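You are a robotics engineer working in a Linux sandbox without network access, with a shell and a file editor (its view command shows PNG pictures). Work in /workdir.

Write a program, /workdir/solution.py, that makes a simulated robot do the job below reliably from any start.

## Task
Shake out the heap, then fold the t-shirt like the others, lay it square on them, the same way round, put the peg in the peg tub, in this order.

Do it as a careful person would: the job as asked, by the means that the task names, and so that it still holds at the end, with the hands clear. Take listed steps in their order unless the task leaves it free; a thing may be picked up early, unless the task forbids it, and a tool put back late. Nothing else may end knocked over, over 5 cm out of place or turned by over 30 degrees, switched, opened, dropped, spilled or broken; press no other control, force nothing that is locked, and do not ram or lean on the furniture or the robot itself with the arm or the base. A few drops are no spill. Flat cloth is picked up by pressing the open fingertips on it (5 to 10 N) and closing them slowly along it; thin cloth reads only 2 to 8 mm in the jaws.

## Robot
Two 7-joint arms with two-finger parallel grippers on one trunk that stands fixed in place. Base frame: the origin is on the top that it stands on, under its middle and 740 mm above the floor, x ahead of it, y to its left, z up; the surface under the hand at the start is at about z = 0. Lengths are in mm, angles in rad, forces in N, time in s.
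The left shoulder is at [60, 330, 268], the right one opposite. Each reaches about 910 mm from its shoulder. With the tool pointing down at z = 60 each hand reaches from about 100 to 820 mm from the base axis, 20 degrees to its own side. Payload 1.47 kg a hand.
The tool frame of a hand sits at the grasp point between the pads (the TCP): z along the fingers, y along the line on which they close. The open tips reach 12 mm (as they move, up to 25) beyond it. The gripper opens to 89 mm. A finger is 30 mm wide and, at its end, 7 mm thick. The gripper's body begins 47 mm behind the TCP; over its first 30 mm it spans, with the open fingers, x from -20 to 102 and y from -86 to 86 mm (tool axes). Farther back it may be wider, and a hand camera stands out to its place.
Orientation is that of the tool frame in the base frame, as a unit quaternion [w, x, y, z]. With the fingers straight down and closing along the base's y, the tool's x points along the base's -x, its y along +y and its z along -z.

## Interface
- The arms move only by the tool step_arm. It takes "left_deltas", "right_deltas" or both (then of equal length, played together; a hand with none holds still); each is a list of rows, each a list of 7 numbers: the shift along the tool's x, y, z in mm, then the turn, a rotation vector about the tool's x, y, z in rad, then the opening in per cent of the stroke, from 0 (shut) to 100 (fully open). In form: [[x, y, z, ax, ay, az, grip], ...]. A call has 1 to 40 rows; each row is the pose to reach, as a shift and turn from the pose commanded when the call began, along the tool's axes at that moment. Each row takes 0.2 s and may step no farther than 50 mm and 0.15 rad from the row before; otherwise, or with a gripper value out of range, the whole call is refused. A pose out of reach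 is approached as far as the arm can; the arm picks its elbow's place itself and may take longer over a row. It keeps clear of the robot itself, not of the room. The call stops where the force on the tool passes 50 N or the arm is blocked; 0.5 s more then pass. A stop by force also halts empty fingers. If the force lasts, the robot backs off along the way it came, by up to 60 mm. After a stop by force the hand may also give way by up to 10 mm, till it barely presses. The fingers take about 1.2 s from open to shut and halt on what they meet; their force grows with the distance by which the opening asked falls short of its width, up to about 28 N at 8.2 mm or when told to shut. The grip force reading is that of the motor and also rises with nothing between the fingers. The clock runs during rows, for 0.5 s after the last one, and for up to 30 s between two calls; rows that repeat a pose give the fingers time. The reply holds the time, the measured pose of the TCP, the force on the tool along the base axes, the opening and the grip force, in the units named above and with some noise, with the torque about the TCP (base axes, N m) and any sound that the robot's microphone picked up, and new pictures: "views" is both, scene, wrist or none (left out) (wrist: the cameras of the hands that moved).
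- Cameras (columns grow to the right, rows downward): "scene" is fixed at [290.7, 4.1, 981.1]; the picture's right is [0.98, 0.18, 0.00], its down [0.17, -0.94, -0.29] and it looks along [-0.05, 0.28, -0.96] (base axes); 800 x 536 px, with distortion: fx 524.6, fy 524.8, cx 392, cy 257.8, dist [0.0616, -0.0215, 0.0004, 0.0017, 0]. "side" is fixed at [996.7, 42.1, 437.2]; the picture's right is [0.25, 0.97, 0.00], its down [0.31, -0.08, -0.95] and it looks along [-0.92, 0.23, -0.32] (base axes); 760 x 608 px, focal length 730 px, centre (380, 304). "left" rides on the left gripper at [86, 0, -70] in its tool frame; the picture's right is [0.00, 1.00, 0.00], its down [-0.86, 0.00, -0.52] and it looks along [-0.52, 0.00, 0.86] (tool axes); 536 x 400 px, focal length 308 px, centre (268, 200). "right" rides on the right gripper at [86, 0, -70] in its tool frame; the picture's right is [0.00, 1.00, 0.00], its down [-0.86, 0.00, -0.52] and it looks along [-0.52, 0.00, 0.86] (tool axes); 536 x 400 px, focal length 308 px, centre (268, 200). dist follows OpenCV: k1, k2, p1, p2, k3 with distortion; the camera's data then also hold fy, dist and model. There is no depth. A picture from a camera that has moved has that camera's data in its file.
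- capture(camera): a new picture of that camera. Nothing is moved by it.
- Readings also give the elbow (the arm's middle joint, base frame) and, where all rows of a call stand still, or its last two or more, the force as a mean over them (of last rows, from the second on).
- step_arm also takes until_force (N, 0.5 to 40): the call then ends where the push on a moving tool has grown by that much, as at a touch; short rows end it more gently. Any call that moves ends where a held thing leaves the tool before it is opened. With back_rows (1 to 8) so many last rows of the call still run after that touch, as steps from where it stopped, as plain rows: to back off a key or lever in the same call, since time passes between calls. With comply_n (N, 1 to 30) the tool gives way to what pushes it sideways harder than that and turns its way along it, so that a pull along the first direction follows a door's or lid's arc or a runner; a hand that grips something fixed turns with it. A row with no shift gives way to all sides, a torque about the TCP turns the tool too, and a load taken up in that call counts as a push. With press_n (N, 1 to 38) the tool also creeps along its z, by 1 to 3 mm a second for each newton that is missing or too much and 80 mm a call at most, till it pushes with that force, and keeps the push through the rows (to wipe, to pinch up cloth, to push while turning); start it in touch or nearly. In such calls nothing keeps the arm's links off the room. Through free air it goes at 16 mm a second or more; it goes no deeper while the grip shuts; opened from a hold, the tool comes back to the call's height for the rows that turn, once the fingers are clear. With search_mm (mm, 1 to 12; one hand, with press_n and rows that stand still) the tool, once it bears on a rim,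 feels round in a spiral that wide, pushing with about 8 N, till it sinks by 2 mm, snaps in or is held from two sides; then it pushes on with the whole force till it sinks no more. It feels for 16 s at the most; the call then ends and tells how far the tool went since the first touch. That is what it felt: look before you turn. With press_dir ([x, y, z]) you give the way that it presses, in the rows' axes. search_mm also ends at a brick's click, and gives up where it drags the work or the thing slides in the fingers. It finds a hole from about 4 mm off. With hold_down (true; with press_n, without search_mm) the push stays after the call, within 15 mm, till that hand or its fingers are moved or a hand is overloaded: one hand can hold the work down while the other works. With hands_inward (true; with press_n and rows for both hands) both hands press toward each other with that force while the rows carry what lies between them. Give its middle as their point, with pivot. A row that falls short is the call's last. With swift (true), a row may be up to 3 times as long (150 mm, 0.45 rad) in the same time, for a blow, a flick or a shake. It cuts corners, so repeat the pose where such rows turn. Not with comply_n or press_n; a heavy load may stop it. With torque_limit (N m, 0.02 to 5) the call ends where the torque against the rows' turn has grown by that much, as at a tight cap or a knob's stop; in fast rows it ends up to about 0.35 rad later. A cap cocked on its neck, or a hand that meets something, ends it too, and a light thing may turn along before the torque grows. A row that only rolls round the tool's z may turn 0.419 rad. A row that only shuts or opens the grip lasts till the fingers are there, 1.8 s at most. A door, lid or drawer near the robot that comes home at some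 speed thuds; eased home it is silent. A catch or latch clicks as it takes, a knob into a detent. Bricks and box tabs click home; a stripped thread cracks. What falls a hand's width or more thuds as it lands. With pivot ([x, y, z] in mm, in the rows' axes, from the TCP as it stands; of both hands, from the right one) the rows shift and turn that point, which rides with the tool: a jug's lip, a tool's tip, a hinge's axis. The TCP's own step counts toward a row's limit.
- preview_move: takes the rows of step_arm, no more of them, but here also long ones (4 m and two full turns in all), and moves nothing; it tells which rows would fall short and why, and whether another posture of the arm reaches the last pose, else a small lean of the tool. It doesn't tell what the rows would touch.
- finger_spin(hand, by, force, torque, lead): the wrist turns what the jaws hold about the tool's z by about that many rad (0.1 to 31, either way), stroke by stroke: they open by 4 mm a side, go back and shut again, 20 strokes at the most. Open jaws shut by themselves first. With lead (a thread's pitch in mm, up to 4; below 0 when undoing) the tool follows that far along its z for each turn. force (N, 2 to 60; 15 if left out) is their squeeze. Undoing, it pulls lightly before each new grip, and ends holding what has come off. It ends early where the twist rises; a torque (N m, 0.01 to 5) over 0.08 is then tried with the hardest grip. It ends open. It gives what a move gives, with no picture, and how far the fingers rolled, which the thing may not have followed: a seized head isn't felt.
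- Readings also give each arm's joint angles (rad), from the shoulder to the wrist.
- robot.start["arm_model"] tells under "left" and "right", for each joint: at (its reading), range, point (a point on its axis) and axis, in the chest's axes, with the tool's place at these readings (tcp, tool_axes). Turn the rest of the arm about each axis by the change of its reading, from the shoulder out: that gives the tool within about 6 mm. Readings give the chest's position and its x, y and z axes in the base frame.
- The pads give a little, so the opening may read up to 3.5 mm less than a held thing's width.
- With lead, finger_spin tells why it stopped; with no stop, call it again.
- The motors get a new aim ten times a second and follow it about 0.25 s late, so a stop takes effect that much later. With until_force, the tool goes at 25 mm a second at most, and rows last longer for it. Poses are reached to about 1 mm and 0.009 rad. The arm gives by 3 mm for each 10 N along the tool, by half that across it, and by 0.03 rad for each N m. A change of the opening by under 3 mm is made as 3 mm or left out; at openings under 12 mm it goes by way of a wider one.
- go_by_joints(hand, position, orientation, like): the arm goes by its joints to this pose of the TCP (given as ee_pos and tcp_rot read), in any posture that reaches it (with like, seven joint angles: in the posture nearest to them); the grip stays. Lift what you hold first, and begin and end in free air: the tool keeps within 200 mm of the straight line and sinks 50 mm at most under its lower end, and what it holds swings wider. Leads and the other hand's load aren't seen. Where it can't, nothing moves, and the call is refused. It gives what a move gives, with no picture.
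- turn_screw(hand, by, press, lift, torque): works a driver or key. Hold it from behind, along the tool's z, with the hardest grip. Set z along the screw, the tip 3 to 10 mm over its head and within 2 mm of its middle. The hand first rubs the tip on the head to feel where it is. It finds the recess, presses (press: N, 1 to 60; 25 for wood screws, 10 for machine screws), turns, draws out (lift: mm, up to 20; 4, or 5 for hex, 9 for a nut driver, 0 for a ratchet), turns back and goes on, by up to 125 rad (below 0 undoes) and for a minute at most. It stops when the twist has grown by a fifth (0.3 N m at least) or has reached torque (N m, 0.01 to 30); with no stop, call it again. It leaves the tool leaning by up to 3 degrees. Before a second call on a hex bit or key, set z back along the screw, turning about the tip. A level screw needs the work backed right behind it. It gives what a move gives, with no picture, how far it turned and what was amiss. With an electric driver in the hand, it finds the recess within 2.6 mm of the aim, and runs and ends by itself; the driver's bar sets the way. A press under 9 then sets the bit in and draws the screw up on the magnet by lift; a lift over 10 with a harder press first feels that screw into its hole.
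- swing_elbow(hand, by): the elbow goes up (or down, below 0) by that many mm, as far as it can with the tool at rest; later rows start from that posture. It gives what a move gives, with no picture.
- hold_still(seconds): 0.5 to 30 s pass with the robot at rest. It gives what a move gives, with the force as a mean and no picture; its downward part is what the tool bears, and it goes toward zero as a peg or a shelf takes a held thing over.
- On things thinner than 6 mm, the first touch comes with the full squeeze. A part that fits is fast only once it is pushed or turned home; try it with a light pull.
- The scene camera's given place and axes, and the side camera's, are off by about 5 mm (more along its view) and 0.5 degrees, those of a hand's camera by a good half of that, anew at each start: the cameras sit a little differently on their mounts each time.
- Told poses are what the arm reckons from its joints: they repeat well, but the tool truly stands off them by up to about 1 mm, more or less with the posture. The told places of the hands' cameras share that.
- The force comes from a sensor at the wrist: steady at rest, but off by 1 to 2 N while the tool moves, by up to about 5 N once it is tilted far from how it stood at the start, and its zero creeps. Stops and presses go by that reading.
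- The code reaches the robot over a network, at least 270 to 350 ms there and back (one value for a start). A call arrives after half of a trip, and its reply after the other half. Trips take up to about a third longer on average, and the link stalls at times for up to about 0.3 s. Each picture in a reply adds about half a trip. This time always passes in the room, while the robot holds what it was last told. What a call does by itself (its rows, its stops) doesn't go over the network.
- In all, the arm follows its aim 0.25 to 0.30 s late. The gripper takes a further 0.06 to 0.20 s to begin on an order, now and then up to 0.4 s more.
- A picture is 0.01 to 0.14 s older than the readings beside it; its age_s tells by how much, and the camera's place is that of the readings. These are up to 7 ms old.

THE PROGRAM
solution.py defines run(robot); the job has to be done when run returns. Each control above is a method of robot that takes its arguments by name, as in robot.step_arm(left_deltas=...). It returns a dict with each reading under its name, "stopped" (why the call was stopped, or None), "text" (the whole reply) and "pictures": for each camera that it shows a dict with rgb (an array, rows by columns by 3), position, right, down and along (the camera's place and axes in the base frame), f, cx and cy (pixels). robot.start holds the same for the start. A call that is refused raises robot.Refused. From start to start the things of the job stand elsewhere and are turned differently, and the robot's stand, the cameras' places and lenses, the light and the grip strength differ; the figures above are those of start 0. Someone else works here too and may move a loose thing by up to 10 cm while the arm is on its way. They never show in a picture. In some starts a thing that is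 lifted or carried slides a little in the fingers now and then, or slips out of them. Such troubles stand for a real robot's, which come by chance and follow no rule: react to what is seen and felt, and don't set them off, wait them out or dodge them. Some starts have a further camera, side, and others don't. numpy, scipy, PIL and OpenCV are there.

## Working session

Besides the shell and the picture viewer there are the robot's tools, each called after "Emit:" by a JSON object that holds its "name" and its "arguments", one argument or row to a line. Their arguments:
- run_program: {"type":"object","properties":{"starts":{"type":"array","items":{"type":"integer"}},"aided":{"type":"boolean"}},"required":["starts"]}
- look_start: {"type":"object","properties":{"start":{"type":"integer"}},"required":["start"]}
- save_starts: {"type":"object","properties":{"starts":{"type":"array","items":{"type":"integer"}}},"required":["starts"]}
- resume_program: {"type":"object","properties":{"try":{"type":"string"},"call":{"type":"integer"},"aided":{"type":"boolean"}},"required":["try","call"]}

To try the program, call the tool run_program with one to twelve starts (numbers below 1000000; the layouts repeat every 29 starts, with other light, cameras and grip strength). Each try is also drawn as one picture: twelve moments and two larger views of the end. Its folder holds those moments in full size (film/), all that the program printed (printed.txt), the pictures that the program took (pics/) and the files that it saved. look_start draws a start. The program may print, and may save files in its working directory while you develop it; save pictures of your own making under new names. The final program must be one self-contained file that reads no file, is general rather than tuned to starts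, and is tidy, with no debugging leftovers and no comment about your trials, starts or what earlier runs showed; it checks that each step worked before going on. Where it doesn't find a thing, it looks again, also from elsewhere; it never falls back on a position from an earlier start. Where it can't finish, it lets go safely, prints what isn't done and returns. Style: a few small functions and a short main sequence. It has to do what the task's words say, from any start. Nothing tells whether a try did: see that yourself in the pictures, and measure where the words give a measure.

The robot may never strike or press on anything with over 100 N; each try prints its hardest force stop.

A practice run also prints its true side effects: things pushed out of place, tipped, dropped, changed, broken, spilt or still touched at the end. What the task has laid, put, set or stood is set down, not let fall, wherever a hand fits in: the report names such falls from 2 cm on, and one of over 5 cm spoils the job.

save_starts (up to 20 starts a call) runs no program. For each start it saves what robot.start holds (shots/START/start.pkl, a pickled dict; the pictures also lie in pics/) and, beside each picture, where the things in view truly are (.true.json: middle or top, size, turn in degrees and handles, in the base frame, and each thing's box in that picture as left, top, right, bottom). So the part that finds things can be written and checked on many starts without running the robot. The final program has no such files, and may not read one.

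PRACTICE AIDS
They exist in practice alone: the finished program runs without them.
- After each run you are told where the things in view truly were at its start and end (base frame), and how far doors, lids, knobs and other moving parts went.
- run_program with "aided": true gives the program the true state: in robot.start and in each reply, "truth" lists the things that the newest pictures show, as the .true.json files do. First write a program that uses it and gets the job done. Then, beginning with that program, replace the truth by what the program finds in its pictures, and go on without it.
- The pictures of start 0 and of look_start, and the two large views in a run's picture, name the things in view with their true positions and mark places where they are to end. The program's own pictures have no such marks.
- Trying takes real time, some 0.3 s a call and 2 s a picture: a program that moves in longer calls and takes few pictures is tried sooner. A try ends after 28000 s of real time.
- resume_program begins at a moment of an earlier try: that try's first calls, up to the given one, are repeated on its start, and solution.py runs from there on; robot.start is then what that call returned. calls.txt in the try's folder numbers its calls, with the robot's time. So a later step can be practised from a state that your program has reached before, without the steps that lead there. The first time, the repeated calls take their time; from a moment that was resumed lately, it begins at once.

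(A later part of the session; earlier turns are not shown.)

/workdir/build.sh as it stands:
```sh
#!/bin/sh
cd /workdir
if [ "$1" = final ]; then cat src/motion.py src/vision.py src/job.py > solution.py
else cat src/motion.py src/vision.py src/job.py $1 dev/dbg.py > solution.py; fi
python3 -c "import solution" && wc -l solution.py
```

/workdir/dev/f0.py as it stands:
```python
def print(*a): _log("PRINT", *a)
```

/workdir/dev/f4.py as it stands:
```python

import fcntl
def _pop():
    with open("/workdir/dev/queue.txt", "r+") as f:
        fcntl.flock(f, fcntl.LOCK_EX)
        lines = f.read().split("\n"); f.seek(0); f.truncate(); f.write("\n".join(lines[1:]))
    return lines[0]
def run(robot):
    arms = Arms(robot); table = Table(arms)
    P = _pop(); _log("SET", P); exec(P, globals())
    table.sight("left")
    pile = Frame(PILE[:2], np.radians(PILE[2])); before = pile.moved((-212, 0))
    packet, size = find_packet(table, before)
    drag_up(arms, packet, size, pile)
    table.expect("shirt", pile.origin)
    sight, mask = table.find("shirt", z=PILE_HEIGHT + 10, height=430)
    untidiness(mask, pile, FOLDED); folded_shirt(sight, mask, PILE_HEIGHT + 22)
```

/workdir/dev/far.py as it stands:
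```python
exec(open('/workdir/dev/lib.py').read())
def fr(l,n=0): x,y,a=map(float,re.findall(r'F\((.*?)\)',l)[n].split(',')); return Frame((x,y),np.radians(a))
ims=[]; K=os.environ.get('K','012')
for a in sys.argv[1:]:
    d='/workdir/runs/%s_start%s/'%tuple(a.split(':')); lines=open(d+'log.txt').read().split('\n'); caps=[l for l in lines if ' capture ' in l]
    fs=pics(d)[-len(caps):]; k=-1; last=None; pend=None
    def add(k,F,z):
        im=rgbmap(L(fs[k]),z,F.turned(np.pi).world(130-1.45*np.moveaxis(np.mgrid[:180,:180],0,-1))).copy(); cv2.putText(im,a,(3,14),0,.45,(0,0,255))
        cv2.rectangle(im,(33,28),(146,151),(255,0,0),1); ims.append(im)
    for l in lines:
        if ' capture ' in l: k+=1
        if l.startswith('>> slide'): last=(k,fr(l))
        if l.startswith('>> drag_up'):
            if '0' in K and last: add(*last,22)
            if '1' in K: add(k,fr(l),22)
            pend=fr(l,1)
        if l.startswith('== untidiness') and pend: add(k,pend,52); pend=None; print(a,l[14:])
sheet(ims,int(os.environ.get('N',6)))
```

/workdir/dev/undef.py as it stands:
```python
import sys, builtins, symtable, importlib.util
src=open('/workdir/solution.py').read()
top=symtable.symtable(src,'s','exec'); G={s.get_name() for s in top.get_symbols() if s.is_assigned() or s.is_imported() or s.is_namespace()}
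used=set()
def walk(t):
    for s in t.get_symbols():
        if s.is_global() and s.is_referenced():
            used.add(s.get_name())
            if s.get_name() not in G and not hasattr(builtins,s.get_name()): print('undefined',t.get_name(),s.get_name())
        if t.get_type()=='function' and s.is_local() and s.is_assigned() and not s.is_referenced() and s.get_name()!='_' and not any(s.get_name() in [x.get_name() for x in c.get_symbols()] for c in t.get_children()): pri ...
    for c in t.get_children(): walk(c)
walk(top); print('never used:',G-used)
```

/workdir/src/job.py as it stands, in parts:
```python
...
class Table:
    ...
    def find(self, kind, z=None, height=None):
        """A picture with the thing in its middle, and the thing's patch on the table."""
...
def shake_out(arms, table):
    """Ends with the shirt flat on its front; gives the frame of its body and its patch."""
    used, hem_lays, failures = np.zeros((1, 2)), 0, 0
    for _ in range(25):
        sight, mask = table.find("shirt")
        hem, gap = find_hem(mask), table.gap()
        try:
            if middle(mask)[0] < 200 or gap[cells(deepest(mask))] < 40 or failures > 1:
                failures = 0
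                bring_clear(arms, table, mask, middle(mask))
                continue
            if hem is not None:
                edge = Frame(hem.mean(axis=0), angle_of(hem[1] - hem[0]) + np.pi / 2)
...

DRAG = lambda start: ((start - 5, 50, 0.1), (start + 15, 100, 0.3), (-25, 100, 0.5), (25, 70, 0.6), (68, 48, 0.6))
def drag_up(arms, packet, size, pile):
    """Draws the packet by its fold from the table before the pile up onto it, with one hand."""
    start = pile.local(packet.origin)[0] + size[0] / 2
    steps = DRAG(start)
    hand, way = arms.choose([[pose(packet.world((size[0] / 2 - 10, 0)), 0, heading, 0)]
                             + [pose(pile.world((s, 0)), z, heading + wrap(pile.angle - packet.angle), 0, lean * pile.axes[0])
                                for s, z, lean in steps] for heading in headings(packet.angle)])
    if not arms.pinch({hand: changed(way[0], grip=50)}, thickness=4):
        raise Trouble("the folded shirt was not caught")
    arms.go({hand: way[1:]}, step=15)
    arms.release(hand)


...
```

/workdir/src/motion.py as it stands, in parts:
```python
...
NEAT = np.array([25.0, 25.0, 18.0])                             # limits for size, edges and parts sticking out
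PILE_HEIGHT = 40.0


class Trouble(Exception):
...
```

```bash
cd /workdir && cat > dev/queue.txt <<'EOF'
PILE=(135,533,172); DRAG = lambda start: ((start-5,50,-.15),(start+15,100,-.3),(-25,100,-.4),(25,72,-.5),(66,51,-.6))
PILE=(96,513,184); DRAG = lambda start: ((start-5,50,-.15),(start+15,100,-.3),(-25,100,-.4),(25,72,-.5),(66,51,-.6))
PILE=(141,525,172); DRAG = lambda start: ((start-5,50,-.15),(start+15,100,-.3),(-25,100,-.4),(25,72,-.5),(66,51,-.6))
EOF
./build.sh dev/f4.py
```

```text
958 solution.py
```

Emit:
{"name": "resume_program", "arguments": {
  "try": "033_start45",
  "call": 167
}}

```text
start 45: the program ran to its end; ended at 435 s after 15 calls; force stops 0; side effects: none; picture: runs/038_start45/film.png
truly, at the start (base frame, mm): yellow t-shirt middle [158.0, 152.0, 32.0], its own corners (two of the hem, then the upper outer ends) [[213.0, 188.0, 2.0], [173.0, 173.0, 2.0], [79.0, 202.0, 4.0], [194.0, 60.0, 1.0]], the middle of its top edge [78.0, 107.0, 9.0], 25% lying open; peg middle [53.0, -221.0, 8.0], turned -154.0 degrees; peg tub top [222.0, -170.0, 4.0], turned -50.0 degrees; washing basket middle [491.0, -327.0, 38.0], turned -177.0 degrees; peg tub middle [222.0, -170.0, 25.0], turned -50.0 degrees
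truly, at the end (base frame, mm): yellow t-shirt middle [123.0, 526.0, 53.0], its own corners (two of the hem, then the upper outer ends) [[209.0, 536.0, 49.0], [212.0, 487.0, 47.0], [79.0, 531.0, 48.0], [96.0, 545.0, 47.0]], the middle of its top edge [212.0, 509.0, 45.0], 26% lying open; peg middle [53.0, -221.0, 8.0], turned -154.0 degrees; peg tub top [222.0, -170.0, 4.0], turned -50.0 degrees; washing basket middle [491.0, -327.0, 38.0], turned -177.0 degrees; folded teal t-shirt middle [137.0, 531.0, 30.0], turned -98.0 degrees; folded pink t-shirt middle [146.0, 526.0, 10.0], turned -101.0 degrees; peg tub middle [222.0, -170.0, 25.0], turned -50.0 degrees
```

Emit:
{"name": "resume_program", "arguments": {
  "try": "033_start40",
  "call": 167
}}

```text
start 40: the program ran to its end; ended at 461 s after 15 calls; force stops 0; side effects: none; picture: runs/039_start40/film.png
truly, at the start (base frame, mm): yellow t-shirt middle [108.0, 152.0, 32.0], its own corners (two of the hem, then the upper outer ends) [[163.0, 188.0, 2.0], [124.0, 173.0, 2.0], [29.0, 201.0, 4.0], [144.0, 60.0, 1.0]], the middle of its top edge [28.0, 107.0, 9.0], 25% lying open; peg middle [25.0, -212.0, 8.0], turned 134.0 degrees; peg tub top [180.0, -141.0, 4.0], turned -61.0 degrees; peg tub middle [180.0, -141.0, 25.0], turned -61.0 degrees; washing basket middle [449.0, -409.0, 38.0], turned -174.0 degrees
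truly, at the end (base frame, mm): yellow t-shirt middle [84.0, 508.0, 53.0], its own corners (two of the hem, then the upper outer ends) [[163.0, 538.0, 50.0], [168.0, 500.0, 48.0], [61.0, 505.0, 54.0], [52.0, 528.0, 50.0]], the middle of its top edge [176.0, 520.0, 49.0], 26% lying open; peg middle [25.0, -212.0, 8.0], turned 134.0 degrees; peg tub top [180.0, -141.0, 4.0], turned -61.0 degrees; washing basket middle [449.0, -409.0, 38.0], turned -174.0 degrees; folded teal t-shirt middle [93.0, 513.0, 30.0], turned -86.0 degrees; folded pink t-shirt middle [104.0, 519.0, 10.0], turned -88.0 degrees; peg tub middle [180.0, -141.0, 25.0], turned -61.0 degrees
```

Emit:
{"name": "resume_program", "arguments": {
  "try": "034_start74",
  "call": 262
}}

```text
start 74: the program ran to its end; ended at 652 s after 15 calls; force stops 0; side effects: none; picture: runs/040_start74/film.png
truly, at the start (base frame, mm): yellow t-shirt middle [158.0, 152.0, 32.0], its own corners (two of the hem, then the upper outer ends) [[213.0, 188.0, 2.0], [174.0, 173.0, 2.0], [79.0, 201.0, 4.0], [194.0, 60.0, 1.0]], the middle of its top edge [78.0, 107.0, 9.0], 25% lying open; peg middle [53.0, -221.0, 8.0], turned -154.0 degrees; peg tub top [222.0, -171.0, 4.0], turned -50.0 degrees; washing basket middle [491.0, -327.0, 38.0], turned -177.0 degrees; peg tub middle [222.0, -171.0, 25.0], turned -50.0 degrees
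truly, at the end (base frame, mm): yellow t-shirt middle [132.0, 525.0, 53.0], its own corners (two of the hem, then the upper outer ends) [[210.0, 571.0, 57.0], [191.0, 472.0, 48.0], [127.0, 487.0, 55.0], [147.0, 570.0, 49.0]], the middle of its top edge [220.0, 489.0, 39.0], 29% lying open; peg middle [53.0, -221.0, 8.0], turned -154.0 degrees; peg tub top [222.0, -171.0, 4.0], turned -50.0 degrees; washing basket middle [491.0, -327.0, 38.0], turned -177.0 degrees; folded teal t-shirt middle [135.0, 531.0, 30.0], turned -99.0 degrees; folded pink t-shirt middle [146.0, 526.0, 10.0], turned -101.0 degrees; peg tub middle [222.0, -171.0, 25.0], turned -50.0 degrees
```

```bash
cd /workdir && K=12 N=6 python3 dev/far.py 038:45 039:40 040:74 && grep -h "leant\|PRINT" runs/038*/log.txt runs/039*/log.txt runs/040*/log.txt; tail -8 runs/038_start45/log.txt
```

```text
038:45 (3.18,4.68,4.67)
039:40 (9.85,5.57,4.78)
040:74 (12.53,10.45,3.79)
<< drag_up None
12 go_b 431.6 l[251, 486, 327] F[0.6, -0.1, -0.8] w26.7 e[-26, 282, 549] r[410, -380, 315] F[0.3, 0.4, 0.7] w88.7 e[-12, -319, 557]  
13 step 433.1 l[251, 486, 326] F[0.8, -0.1, -0.8] w88.7 e[-26, 282, 549]  
14 capture {'camera': 'left'}
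== untidiness (3.18,4.68,4.67)
== rectangle (F(132,529,-9),[170.4, 154.6])
== folded_shirt (F(132,529,171),[170.4, 154.6],1.00)
15 capture {'camera': 'side'}
```

View /workdir/v/a.jpg

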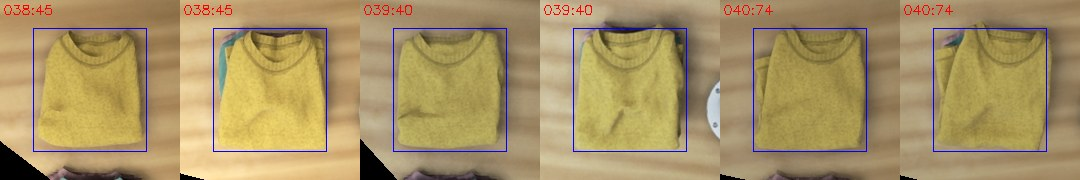

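```bash
cd /workdir && python3 - <<'EOF'
p='src/job.py'; s=open(p).read()
s=s.replace('''DRAG = lambda start: ((start - 5, 50, 0.1), (start + 15, 100, 0.3), (-25, 100, 0.5), (25, 70, 0.6), (68, 48, 0.6))
''','')
s=s.replace('''    steps = DRAG(start)
''','''    steps = ((start - 5, 50, 0.15), (start + 15, 100, 0.3), (-25, 100, 0.4), (25, 72, 0.5), (62, 51, 0.6))
''')
s=s.replace("0, lean * pile.axes[0])\n                                for s, z, lean in steps]","0, -lean * pile.axes[0])\n                                for s, z, lean in steps]")
s=s.replace('''    for _ in range(25):
        sight, mask = table.find("shirt")''','''    while arms.reply["t"] < PATIENCE:
        sight, mask = table.find("shirt")''')
open(p,'w').write(s)
p='src/motion.py'; s=open(p).read()
s=s.replace('''PILE_HEIGHT = 40.0
''','''PILE_HEIGHT = 40.0
PATIENCE = 1800.0                 # seconds after which the shirt is not shaken out again
''')
open(p,'w').write(s)
EOF
grep -n "lean \* pile" src/job.py; python3 dev/undef.py | grep -v unused; cat dev/dbg.py; ./build.sh dev/f0.py
```

```text
344:                             + [pose(pile.world((s, 0)), z, heading + wrap(pile.angle - packet.angle), 0, -lean * pile.axes[0])
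undefined run PILE
never used: {'_LOG'}


import time as _time
_LOG = []
def _log(*a):
    with open("log.txt", "a") as f: f.write(" ".join(map(str, a)) + "\n")
class Spy:
    def __init__(self, robot):
        self._r, self.start, self.Refused, self.t0, self.n = robot, robot.start, robot.Refused, _time.time(), 0
    def __getattr__(self, name):
        f = getattr(self._r, name)
        def call(*a, **k):
            try:
                r = f(*a, **k)
            except self.Refused as e:
                _log("REFUSED", name, e); raise
            if name == "preview_move":
                _log("PREVIEW", r["text"][:400].replace("\n", " | ")); return r
            self.n += 1
            if name == "capture":
                _log(self.n, "capture", k); return r
            extra = [l[:200] for l in r.get("text", "").split("\n") if not l.startswith(("t:", "left_", "right_", "chest", "left joints", "right joints"))]
            s = [t for t in r.get("truth", None) or [] if "yellow" in t["name"]]
            s = f"{np.array(s[0]['own_corners']).astype(int).tolist()} open {s[0]['lies_open']} top {s[0]['top_z']}" if s else ""
            hands = [h for h in HANDS if h + "_deltas" in k] or HANDS
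            _log(self.n, name[:4], r.get("t"), *[f"{h[0]}{np.round(r[h+'_ee_pos']).astype(int).tolist()} F{r[h+'_force']} w{r[h+'_width']} e{np.round(r[h+'_elbow']).astype(int).tolist()}" for h in hands if h + "_ee_pos" in r], extra or "", s)
            return r
        return call
def _show(v):
    if isinstance(v, Frame): return f"F({v.origin[0]:.0f},{v.origin[1]:.0f},{np.degrees(v.angle):.0f})"
    if isinstance(v, np.ndarray): return f"mask{area(v):.0f}" if v.ndim == 2 and v.shape[0] > 100 else str(np.round(v, 1).tolist())[:120]
    if isinstance(v, (tuple, list)): return "(" + ",".join(map(_show, v[:6])) + ")"
    if isinstance(v, (float, np.floating)): return f"{v:.2f}"
    return "" if isinstance(v, (Arms, Table, Sight)) else str(v)[:60]
def _traced(f):
    def g(*a, **k):
        _log(">>", f.__name__, _show(a))
        try: r = f(*a, **k)
        except Trouble as e:
            _log("!!", f.__name__, e); raise
        _log("<<", f.__name__, _show(r)); return r
    return g
def _told(f):
    def g(*a, **k):
        r = f(*a, **k); _log("==", f.__name__, _show(r)); return r
    return g
for _n in "spread choose_tips fold_in fold_sides fold_in_half stack slide flip_onto drag_up put_peg carry_peg let_go shake_out bring_clear fold_onto_pile".split():
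    if _n in globals(): globals()[_n] = _traced(globals()[_n])
for _n in "find_hem is_flat front_is_up folded_shirt rectangle body_frame untidiness".split():
    if _n in globals(): globals()[_n] = _told(globals()[_n])
Table.place_for = _told(Table.place_for)
_run = run
def run(robot):
    spy = Spy(robot)
    try: _run(spy)
    except Exception:
        import traceback; _log(traceback.format_exc()); __import__("sys").stdout.write("CRASH " + traceback.format_exc()[-200:] + "\n")
    try: spy.capture(camera="side")
    except Exception: pass
942 solution.py
```

Emit:
{"name": "run_program", "arguments": {
  "starts": [98,103,127,132,100,101,102,104,105,106,107,108]
}}

```text
start 98: the program ran to its end; ended at 498 s after 202 calls; force stops 1, the hardest at 50 N; side effects: none; picture: runs/041_start98/film.png
truly, at the start (base frame, mm): yellow t-shirt middle [108.0, 152.0, 32.0], its own corners (two of the hem, then the upper outer ends) [[163.0, 188.0, 2.0], [124.0, 173.0, 2.0], [29.0, 201.0, 4.0], [144.0, 60.0, 1.0]], the middle of its top edge [28.0, 107.0, 9.0], 25% lying open; peg middle [25.0, -212.0, 8.0], turned 134.0 degrees; peg tub top [180.0, -141.0, 4.0], turned -61.0 degrees; washing basket middle [449.0, -409.0, 38.0], turned -174.0 degrees; peg tub middle [180.0, -141.0, 25.0], turned -61.0 degrees
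truly, at the end (base frame, mm): yellow t-shirt middle [90.0, 511.0, 52.0], its own corners (two of the hem, then the upper outer ends) [[164.0, 548.0, 49.0], [179.0, 478.0, 52.0], [71.0, 538.0, 54.0], [72.0, 494.0, 47.0]], the middle of its top edge [182.0, 505.0, 46.0], 28% lying open; peg middle [187.0, -146.0, 12.0], turned 134.0 degrees; peg tub top [181.0, -142.0, 4.0], turned -62.0 degrees; washing basket middle [449.0, -409.0, 38.0], turned -174.0 degrees; folded teal t-shirt middle [100.0, 514.0, 30.0], turned -86.0 degrees; peg tub middle [181.0, -142.0, 25.0], turned -62.0 degrees; folded pink t-shirt middle [112.0, 520.0, 10.0], turned -88.0 degrees

start 103: the program ran to its end; ended at 488 s after 200 calls; force stops 0; side effects: none; picture: runs/041_start103/film.png
truly, at the start (base frame, mm): yellow t-shirt middle [158.0, 152.0, 32.0], its own corners (two of the hem, then the upper outer ends) [[213.0, 188.0, 2.0], [174.0, 173.0, 2.0], [79.0, 201.0, 4.0], [194.0, 60.0, 1.0]], the middle of its top edge [78.0, 107.0, 9.0], 25% lying open; peg middle [53.0, -221.0, 8.0], turned -154.0 degrees; peg tub top [222.0, -171.0, 4.0], turned -50.0 degrees; washing basket middle [491.0, -327.0, 38.0], turned -177.0 degrees; peg tub middle [222.0, -171.0, 25.0], turned -50.0 degrees
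truly, at the end (base frame, mm): yellow t-shirt middle [134.0, 521.0, 52.0], its own corners (two of the hem, then the upper outer ends) [[224.0, 570.0, 51.0], [204.0, 470.0, 48.0], [130.0, 556.0, 61.0], [122.0, 537.0, 49.0]], the middle of its top edge [220.0, 483.0, 43.0], 30% lying open; peg middle [221.0, -172.0, 12.0], turned -142.0 degrees; peg tub top [223.0, -172.0, 4.0], turned -50.0 degrees; washing basket middle [491.0, -327.0, 38.0], turned -177.0 degrees; peg tub middle [223.0, -172.0, 25.0], turned -50.0 degrees; folded teal t-shirt middle [136.0, 531.0, 30.0], turned -98.0 degrees; folded pink t-shirt middle [146.0, 526.0, 10.0], turned -101.0 degrees

start 127: the program ran to its end; ended at 497 s after 202 calls; force stops 1, the hardest at 50 N; side effects: none; picture: runs/041_start127/film.png
truly, at the start (base frame, mm): yellow t-shirt middle [108.0, 152.0, 32.0], its own corners (two of the hem, then the upper outer ends) [[163.0, 188.0, 2.0], [123.0, 173.0, 2.0], [29.0, 202.0, 4.0], [144.0, 60.0, 1.0]], the middle of its top edge [28.0, 107.0, 9.0], 25% lying open; peg middle [25.0, -212.0, 8.0], turned 134.0 degrees; peg tub top [180.0, -141.0, 4.0], turned -61.0 degrees; washing basket middle [449.0, -409.0, 38.0], turned -174.0 degrees; peg tub middle [180.0, -141.0, 25.0], turned -61.0 degrees
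truly, at the end (base frame, mm): yellow t-shirt middle [92.0, 509.0, 53.0], its own corners (two of the hem, then the upper outer ends) [[167.0, 540.0, 50.0], [179.0, 490.0, 49.0], [79.0, 446.0, 49.0], [72.0, 520.0, 51.0]], the middle of its top edge [181.0, 512.0, 42.0], 26% lying open; peg middle [173.0, -124.0, 12.0], turned 121.0 degrees; peg tub top [180.0, -138.0, 4.0], turned -61.0 degrees; washing basket middle [449.0, -409.0, 38.0], turned -174.0 degrees; folded teal t-shirt middle [93.0, 513.0, 30.0], turned -86.0 degrees; peg tub middle [180.0, -138.0, 25.0], turned -61.0 degrees

start 132: the program ran to its end; ended at 567 s after 283 calls; force stops 0; side effects: none; picture: runs/041_start132/film.png
truly, at the start (base frame, mm): yellow t-shirt middle [158.0, 152.0, 32.0], its own corners (two of the hem, then the upper outer ends) [[213.0, 188.0, 2.0], [174.0, 173.0, 2.0], [79.0, 201.0, 4.0], [194.0, 60.0, 1.0]], the middle of its top edge [78.0, 107.0, 9.0], 25% lying open; peg middle [53.0, -221.0, 8.0], turned -154.0 degrees; peg tub top [222.0, -171.0, 4.0], turned -50.0 degrees; washing basket middle [491.0, -327.0, 38.0], turned -177.0 degrees; peg tub middle [222.0, -171.0, 25.0], turned -50.0 degrees
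truly, at the end (base frame, mm): yellow t-shirt middle [136.0, 520.0, 53.0], its own corners (two of the hem, then the upper outer ends) [[228.0, 569.0, 52.0], [200.0, 472.0, 48.0], [108.0, 535.0, 50.0], [144.0, 551.0, 45.0]], the middle of its top edge [223.0, 489.0, 41.0], 29% lying open; peg middle [48.0, -293.0, 8.0], turned -150.0 degrees; peg tub top [222.0, -171.0, 4.0], turned -50.0 degrees; washing basket middle [491.0, -327.0, 38.0], turned -177.0 degrees; peg tub middle [222.0, -171.0, 25.0], turned -50.0 degrees; folded teal t-shirt middle [136.0, 531.0, 30.0], turned -99.0 degrees; folded pink t-shirt middle [146.0, 526.0, 10.0], turned -101.0 degrees

start 100: the program ran to its end; ended at 409 s after 176 calls; force stops 0; side effects: none; picture: runs/041_start100/film.png
truly, at the start (base frame, mm): yellow t-shirt middle [378.0, 72.0, 32.0], its own corners (two of the hem, then the upper outer ends) [[433.0, 108.0, 2.0], [394.0, 93.0, 2.0], [299.0, 121.0, 4.0], [414.0, -20.0, 1.0]], the middle of its top edge [298.0, 27.0, 9.0], 25% lying open; peg middle [437.0, 373.0, 8.0], turned 50.0 degrees; peg tub top [307.0, 354.0, 4.0], turned 96.0 degrees; peg tub middle [307.0, 354.0, 25.0], turned 96.0 degrees; folded teal t-shirt middle [429.0, -232.0, 30.0], turned 120.0 degrees; folded pink t-shirt middle [425.0, -241.0, 10.0], turned 118.0 degrees
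truly, at the end (base frame, mm): yellow t-shirt middle [435.0, -227.0, 56.0], its own corners (two of the hem, then the upper outer ends) [[416.0, -335.0, 54.0], [361.0, -229.0, 46.0], [443.0, -202.0, 61.0], [454.0, -233.0, 45.0]], the middle of its top edge [349.0, -270.0, 40.0], 29% lying open; peg middle [305.0, 352.0, 12.0], turned 8.0 degrees; peg tub top [307.0, 354.0, 4.0], turned 96.0 degrees; peg tub middle [307.0, 354.0, 25.0], turned 96.0 degrees; folded teal t-shirt middle [430.0, -232.0, 30.0], turned 120.0 degrees; folded pink t-shirt middle [425.0, -241.0, 10.0], turned 118.0 degrees

start 101: the program ran to its end; ended at 482 s after 223 calls; force stops 0; side effects: peg tub was pushed out of place; picture: runs/041_start101/film.png
truly, at the start (base frame, mm): yellow t-shirt middle [342.0, 98.0, 32.0], its own corners (two of the hem, then the upper outer ends) [[287.0, 62.0, 2.0], [326.0, 77.0, 2.0], [421.0, 49.0, 4.0], [306.0, 190.0, 1.0]], the middle of its top edge [422.0, 143.0, 9.0], 25% lying open; peg middle [412.0, 419.0, 8.0], turned -132.0 degrees; peg tub top [260.0, 503.0, 4.0], turned 74.0 degrees; peg tub middle [260.0, 503.0, 25.0], turned 74.0 degrees; folded teal t-shirt middle [325.0, -233.0, 30.0], turned 62.0 degrees; folded pink t-shirt middle [317.0, -232.0, 10.0], turned 59.0 degrees
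truly, at the end (base frame, mm): yellow t-shirt middle [344.0, -243.0, 55.0], its own corners (two of the hem, then the upper outer ends) [[270.0, -216.0, 52.0], [278.0, -195.0, 52.0], [348.0, -265.0, 55.0], [376.0, -225.0, 49.0]], the middle of its top edge [265.0, -197.0, 45.0], 26% lying open; peg middle [171.0, 537.0, 12.0], turned -105.0 degrees; peg tub top [173.0, 538.0, 4.0], turned 75.0 degrees; folded teal t-shirt middle [325.0, -234.0, 30.0], turned 62.0 degrees; folded pink t-shirt middle [317.0, -232.0, 10.0], turned 59.0 degrees; peg tub middle [173.0, 538.0, 25.0], turned 75.0 degrees

start 102: the program ran to its end; ended at 804 s after 376 calls; force stops 0; side effects: none; picture: runs/041_start102/film.png
truly, at the start (base frame, mm): yellow t-shirt middle [378.0, 172.0, 32.0], its own corners (two of the hem, then the upper outer ends) [[433.0, 208.0, 2.0], [394.0, 193.0, 2.0], [299.0, 221.0, 4.0], [414.0, 80.0, 1.0]], the middle of its top edge [298.0, 127.0, 9.0], 25% lying open; peg middle [521.0, 507.0, 8.0], turned 63.0 degrees; peg tub top [395.0, 536.0, 4.0], turned 175.0 degrees; peg tub middle [395.0, 536.0, 25.0], turned 175.0 degrees; folded teal t-shirt middle [388.0, -134.0, 30.0], turned 66.0 degrees; folded pink t-shirt middle [380.0, -131.0, 10.0], turned 63.0 degrees; washing basket middle [132.0, 583.0, 38.0], turned 21.0 degrees
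truly, at the end (base frame, mm): yellow t-shirt middle [402.0, -135.0, 55.0], its own corners (two of the hem, then the upper outer ends) [[336.0, -149.0, 50.0], [356.0, -76.0, 45.0], [411.0, -160.0, 55.0], [389.0, -152.0, 45.0]], the middle of its top edge [319.0, -86.0, 42.0], 28% lying open; peg middle [396.0, 536.0, 12.0], turned 84.0 degrees; peg tub top [395.0, 536.0, 4.0], turned 175.0 degrees; peg tub middle [395.0, 536.0, 25.0], turned 175.0 degrees; folded teal t-shirt middle [388.0, -135.0, 30.0], turned 66.0 degrees; folded pink t-shirt middle [380.0, -131.0, 10.0], turned 63.0 degrees
truly, parts that move: mailer right front ear turns from 90 (shut) to 0 (open) degrees: -0 at the start, -0 to -0 on the way, -0 at the end; mailer front wall turns from 90 (shut) to 0 (open) degrees: 0 at the start, 0 to 0 on the way, 0 at the end; mailer left front ear turns from 90 (shut) to 0 (open) degrees: -0 at the start, -0 to -0 on the way, -0 at the end

start 104: the program ran to its end; ended at 1128 s after 516 calls; force stops 0; side effects: none; picture: runs/041_start104/film.png
truly, at the start (base frame, mm): yellow t-shirt middle [278.0, 72.0, 32.0], its own corners (two of the hem, then the upper outer ends) [[333.0, 108.0, 2.0], [294.0, 93.0, 2.0], [199.0, 121.0, 4.0], [314.0, -20.0, 1.0]], the middle of its top edge [198.0, 27.0, 9.0], 25% lying open; peg middle [407.0, 406.0, 8.0], turned 19.0 degrees; peg tub top [290.0, 446.0, 4.0], turned -171.0 degrees; peg tub middle [290.0, 446.0, 25.0], turned -171.0 degrees
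truly, at the end (base frame, mm): yellow t-shirt middle [338.0, -222.0, 55.0], its own corners (two of the hem, then the upper outer ends) [[279.0, -276.0, 46.0], [259.0, -231.0, 52.0], [356.0, -235.0, 58.0], [341.0, -188.0, 49.0]], the middle of its top edge [264.0, -263.0, 43.0], 26% lying open; peg middle [294.0, 445.0, 12.0], turned 6.0 degrees; peg tub top [290.0, 446.0, 4.0], turned -171.0 degrees; peg tub middle [290.0, 446.0, 25.0], turned -171.0 degrees; folded teal t-shirt middle [316.0, -228.0, 30.0], turned 115.0 degrees; folded pink t-shirt middle [310.0, -240.0, 10.0], turned 112.0 degrees

start 105: the program ran to its end; ended at 997 s after 426 calls; force stops 0; side effects: none; picture: runs/041_start105/film.png
truly, at the start (base frame, mm): yellow t-shirt middle [392.0, 48.0, 32.0], its own corners (two of the hem, then the upper outer ends) [[337.0, 12.0, 2.0], [376.0, 27.0, 2.0], [471.0, -2.0, 4.0], [356.0, 140.0, 1.0]], the middle of its top edge [472.0, 93.0, 9.0], 25% lying open; peg middle [432.0, 394.0, 8.0], turned 59.0 degrees; peg tub top [295.0, 359.0, 4.0], turned 76.0 degrees; peg tub middle [295.0, 359.0, 25.0], turned 76.0 degrees; folded teal t-shirt middle [360.0, -281.0, 30.0], turned 127.0 degrees; folded pink t-shirt middle [357.0, -287.0, 10.0], turned 124.0 degrees
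truly, at the end (base frame, mm): yellow t-shirt middle [371.0, -269.0, 56.0], its own corners (two of the hem, then the upper outer ends) [[353.0, -330.0, 51.0], [285.0, -284.0, 45.0], [395.0, -245.0, 50.0], [387.0, -264.0, 49.0]], the middle of its top edge [290.0, -319.0, 43.0], 28% lying open; peg middle [299.0, 363.0, 12.0], turned 74.0 degrees; peg tub top [295.0, 359.0, 4.0], turned 76.0 degrees; folded teal t-shirt middle [363.0, -279.0, 30.0], turned 126.0 degrees; peg tub middle [295.0, 359.0, 25.0], turned 76.0 degrees; folded pink t-shirt middle [359.0, -286.0, 10.0], turned 124.0 degrees

start 106: the program ran to its end; ended at 425 s after 186 calls; force stops 0; side effects: none; picture: runs/041_start106/film.png
truly, at the start (base frame, mm): yellow t-shirt middle [342.0, -2.0, 32.0], its own corners (two of the hem, then the upper outer ends) [[287.0, -38.0, 2.0], [326.0, -23.0, 2.0], [421.0, -52.0, 4.0], [306.0, 90.0, 1.0]], the middle of its top edge [422.0, 43.0, 9.0], 25% lying open; peg middle [429.0, 351.0, 8.0], turned -38.0 degrees; peg tub top [240.0, 353.0, 4.0], turned 94.0 degrees; peg tub middle [240.0, 353.0, 25.0], turned 94.0 degrees; folded teal t-shirt middle [409.0, -289.0, 30.0], turned 108.0 degrees; washing basket middle [77.0, 576.0, 38.0], turned 1.0 degrees; folded pink t-shirt middle [402.0, -301.0, 10.0], turned 105.0 degrees
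truly, at the end (base frame, mm): yellow t-shirt middle [424.0, -291.0, 57.0], its own corners (two of the hem, then the upper outer ends) [[389.0, -333.0, 55.0], [366.0, -266.0, 46.0], [439.0, -302.0, 54.0], [414.0, -257.0, 62.0]], the middle of its top edge [332.0, -315.0, 42.0], 28% lying open; peg middle [245.0, 353.0, 12.0], turned 4.0 degrees; peg tub top [245.0, 353.0, 4.0], turned 94.0 degrees; folded teal t-shirt middle [409.0, -289.0, 30.0], turned 108.0 degrees; folded pink t-shirt middle [402.0, -301.0, 10.0], turned 105.0 degrees; peg tub middle [245.0, 353.0, 25.0], turned 94.0 degrees

start 107: the program ran to its end; ended at 422 s after 175 calls; force stops 0; side effects: none; picture: runs/041_start107/film.png
truly, at the start (base frame, mm): yellow t-shirt middle [378.0, 72.0, 32.0], its own corners (two of the hem, then the upper outer ends) [[433.0, 108.0, 2.0], [394.0, 93.0, 2.0], [299.0, 121.0, 4.0], [414.0, -20.0, 1.0]], the middle of its top edge [298.0, 27.0, 9.0], 25% lying open; peg middle [447.0, 396.0, 8.0], turned -128.0 degrees; peg tub top [328.0, 408.0, 4.0], turned 96.0 degrees; peg tub middle [328.0, 408.0, 25.0], turned 96.0 degrees; folded teal t-shirt middle [395.0, -274.0, 30.0], turned 103.0 degrees; folded pink t-shirt middle [386.0, -286.0, 10.0], turned 100.0 degrees; washing basket middle [74.0, 544.0, 38.0], turned -18.0 degrees
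truly, at the end (base frame, mm): yellow t-shirt middle [403.0, -273.0, 55.0], its own corners (two of the hem, then the upper outer ends) [[357.0, -347.0, 46.0], [338.0, -247.0, 47.0], [404.0, -306.0, 64.0], [408.0, -308.0, 49.0]], the middle of its top edge [321.0, -305.0, 42.0], 28% lying open; peg middle [325.0, 405.0, 12.0], turned -85.0 degrees; peg tub top [328.0, 408.0, 4.0], turned 96.0 degrees; folded teal t-shirt middle [395.0, -275.0, 30.0], turned 103.0 degrees; peg tub middle [328.0, 408.0, 25.0], turned 96.0 degrees; folded pink t-shirt middle [387.0, -286.0, 10.0], turned 101.0 degrees

start 108: the program ran to its end; ended at 620 s after 259 calls; force stops 0; side effects: none; picture: runs/041_start108/film.png
truly, at the start (base frame, mm): yellow t-shirt middle [278.0, 72.0, 32.0], its own corners (two of the hem, then the upper outer ends) [[333.0, 108.0, 2.0], [294.0, 93.0, 2.0], [199.0, 121.0, 4.0], [314.0, -20.0, 1.0]], the middle of its top edge [198.0, 27.0, 9.0], 25% lying open; peg middle [362.0, 404.0, 8.0], turned -114.0 degrees; peg tub top [227.0, 394.0, 4.0], turned 107.0 degrees; peg tub middle [227.0, 394.0, 25.0], turned 107.0 degrees; folded teal t-shirt middle [335.0, -255.0, 30.0], turned 76.0 degrees; folded pink t-shirt middle [327.0, -248.0, 10.0], turned 73.0 degrees
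truly, at the end (base frame, mm): yellow t-shirt middle [352.0, -256.0, 53.0], its own corners (two of the hem, then the upper outer ends) [[274.0, -274.0, 49.0], [289.0, -208.0, 45.0], [367.0, -287.0, 59.0], [355.0, -233.0, 49.0]], the middle of its top edge [260.0, -234.0, 42.0], 27% lying open; peg middle [227.0, 391.0, 12.0], turned -73.0 degrees; peg tub top [229.0, 395.0, 4.0], turned 107.0 degrees; folded teal t-shirt middle [336.0, -255.0, 30.0], turned 76.0 degrees; folded pink t-shirt middle [327.0, -248.0, 10.0], turned 73.0 degrees; peg tub middle [229.0, 395.0, 25.0], turned 107.0 degrees
```

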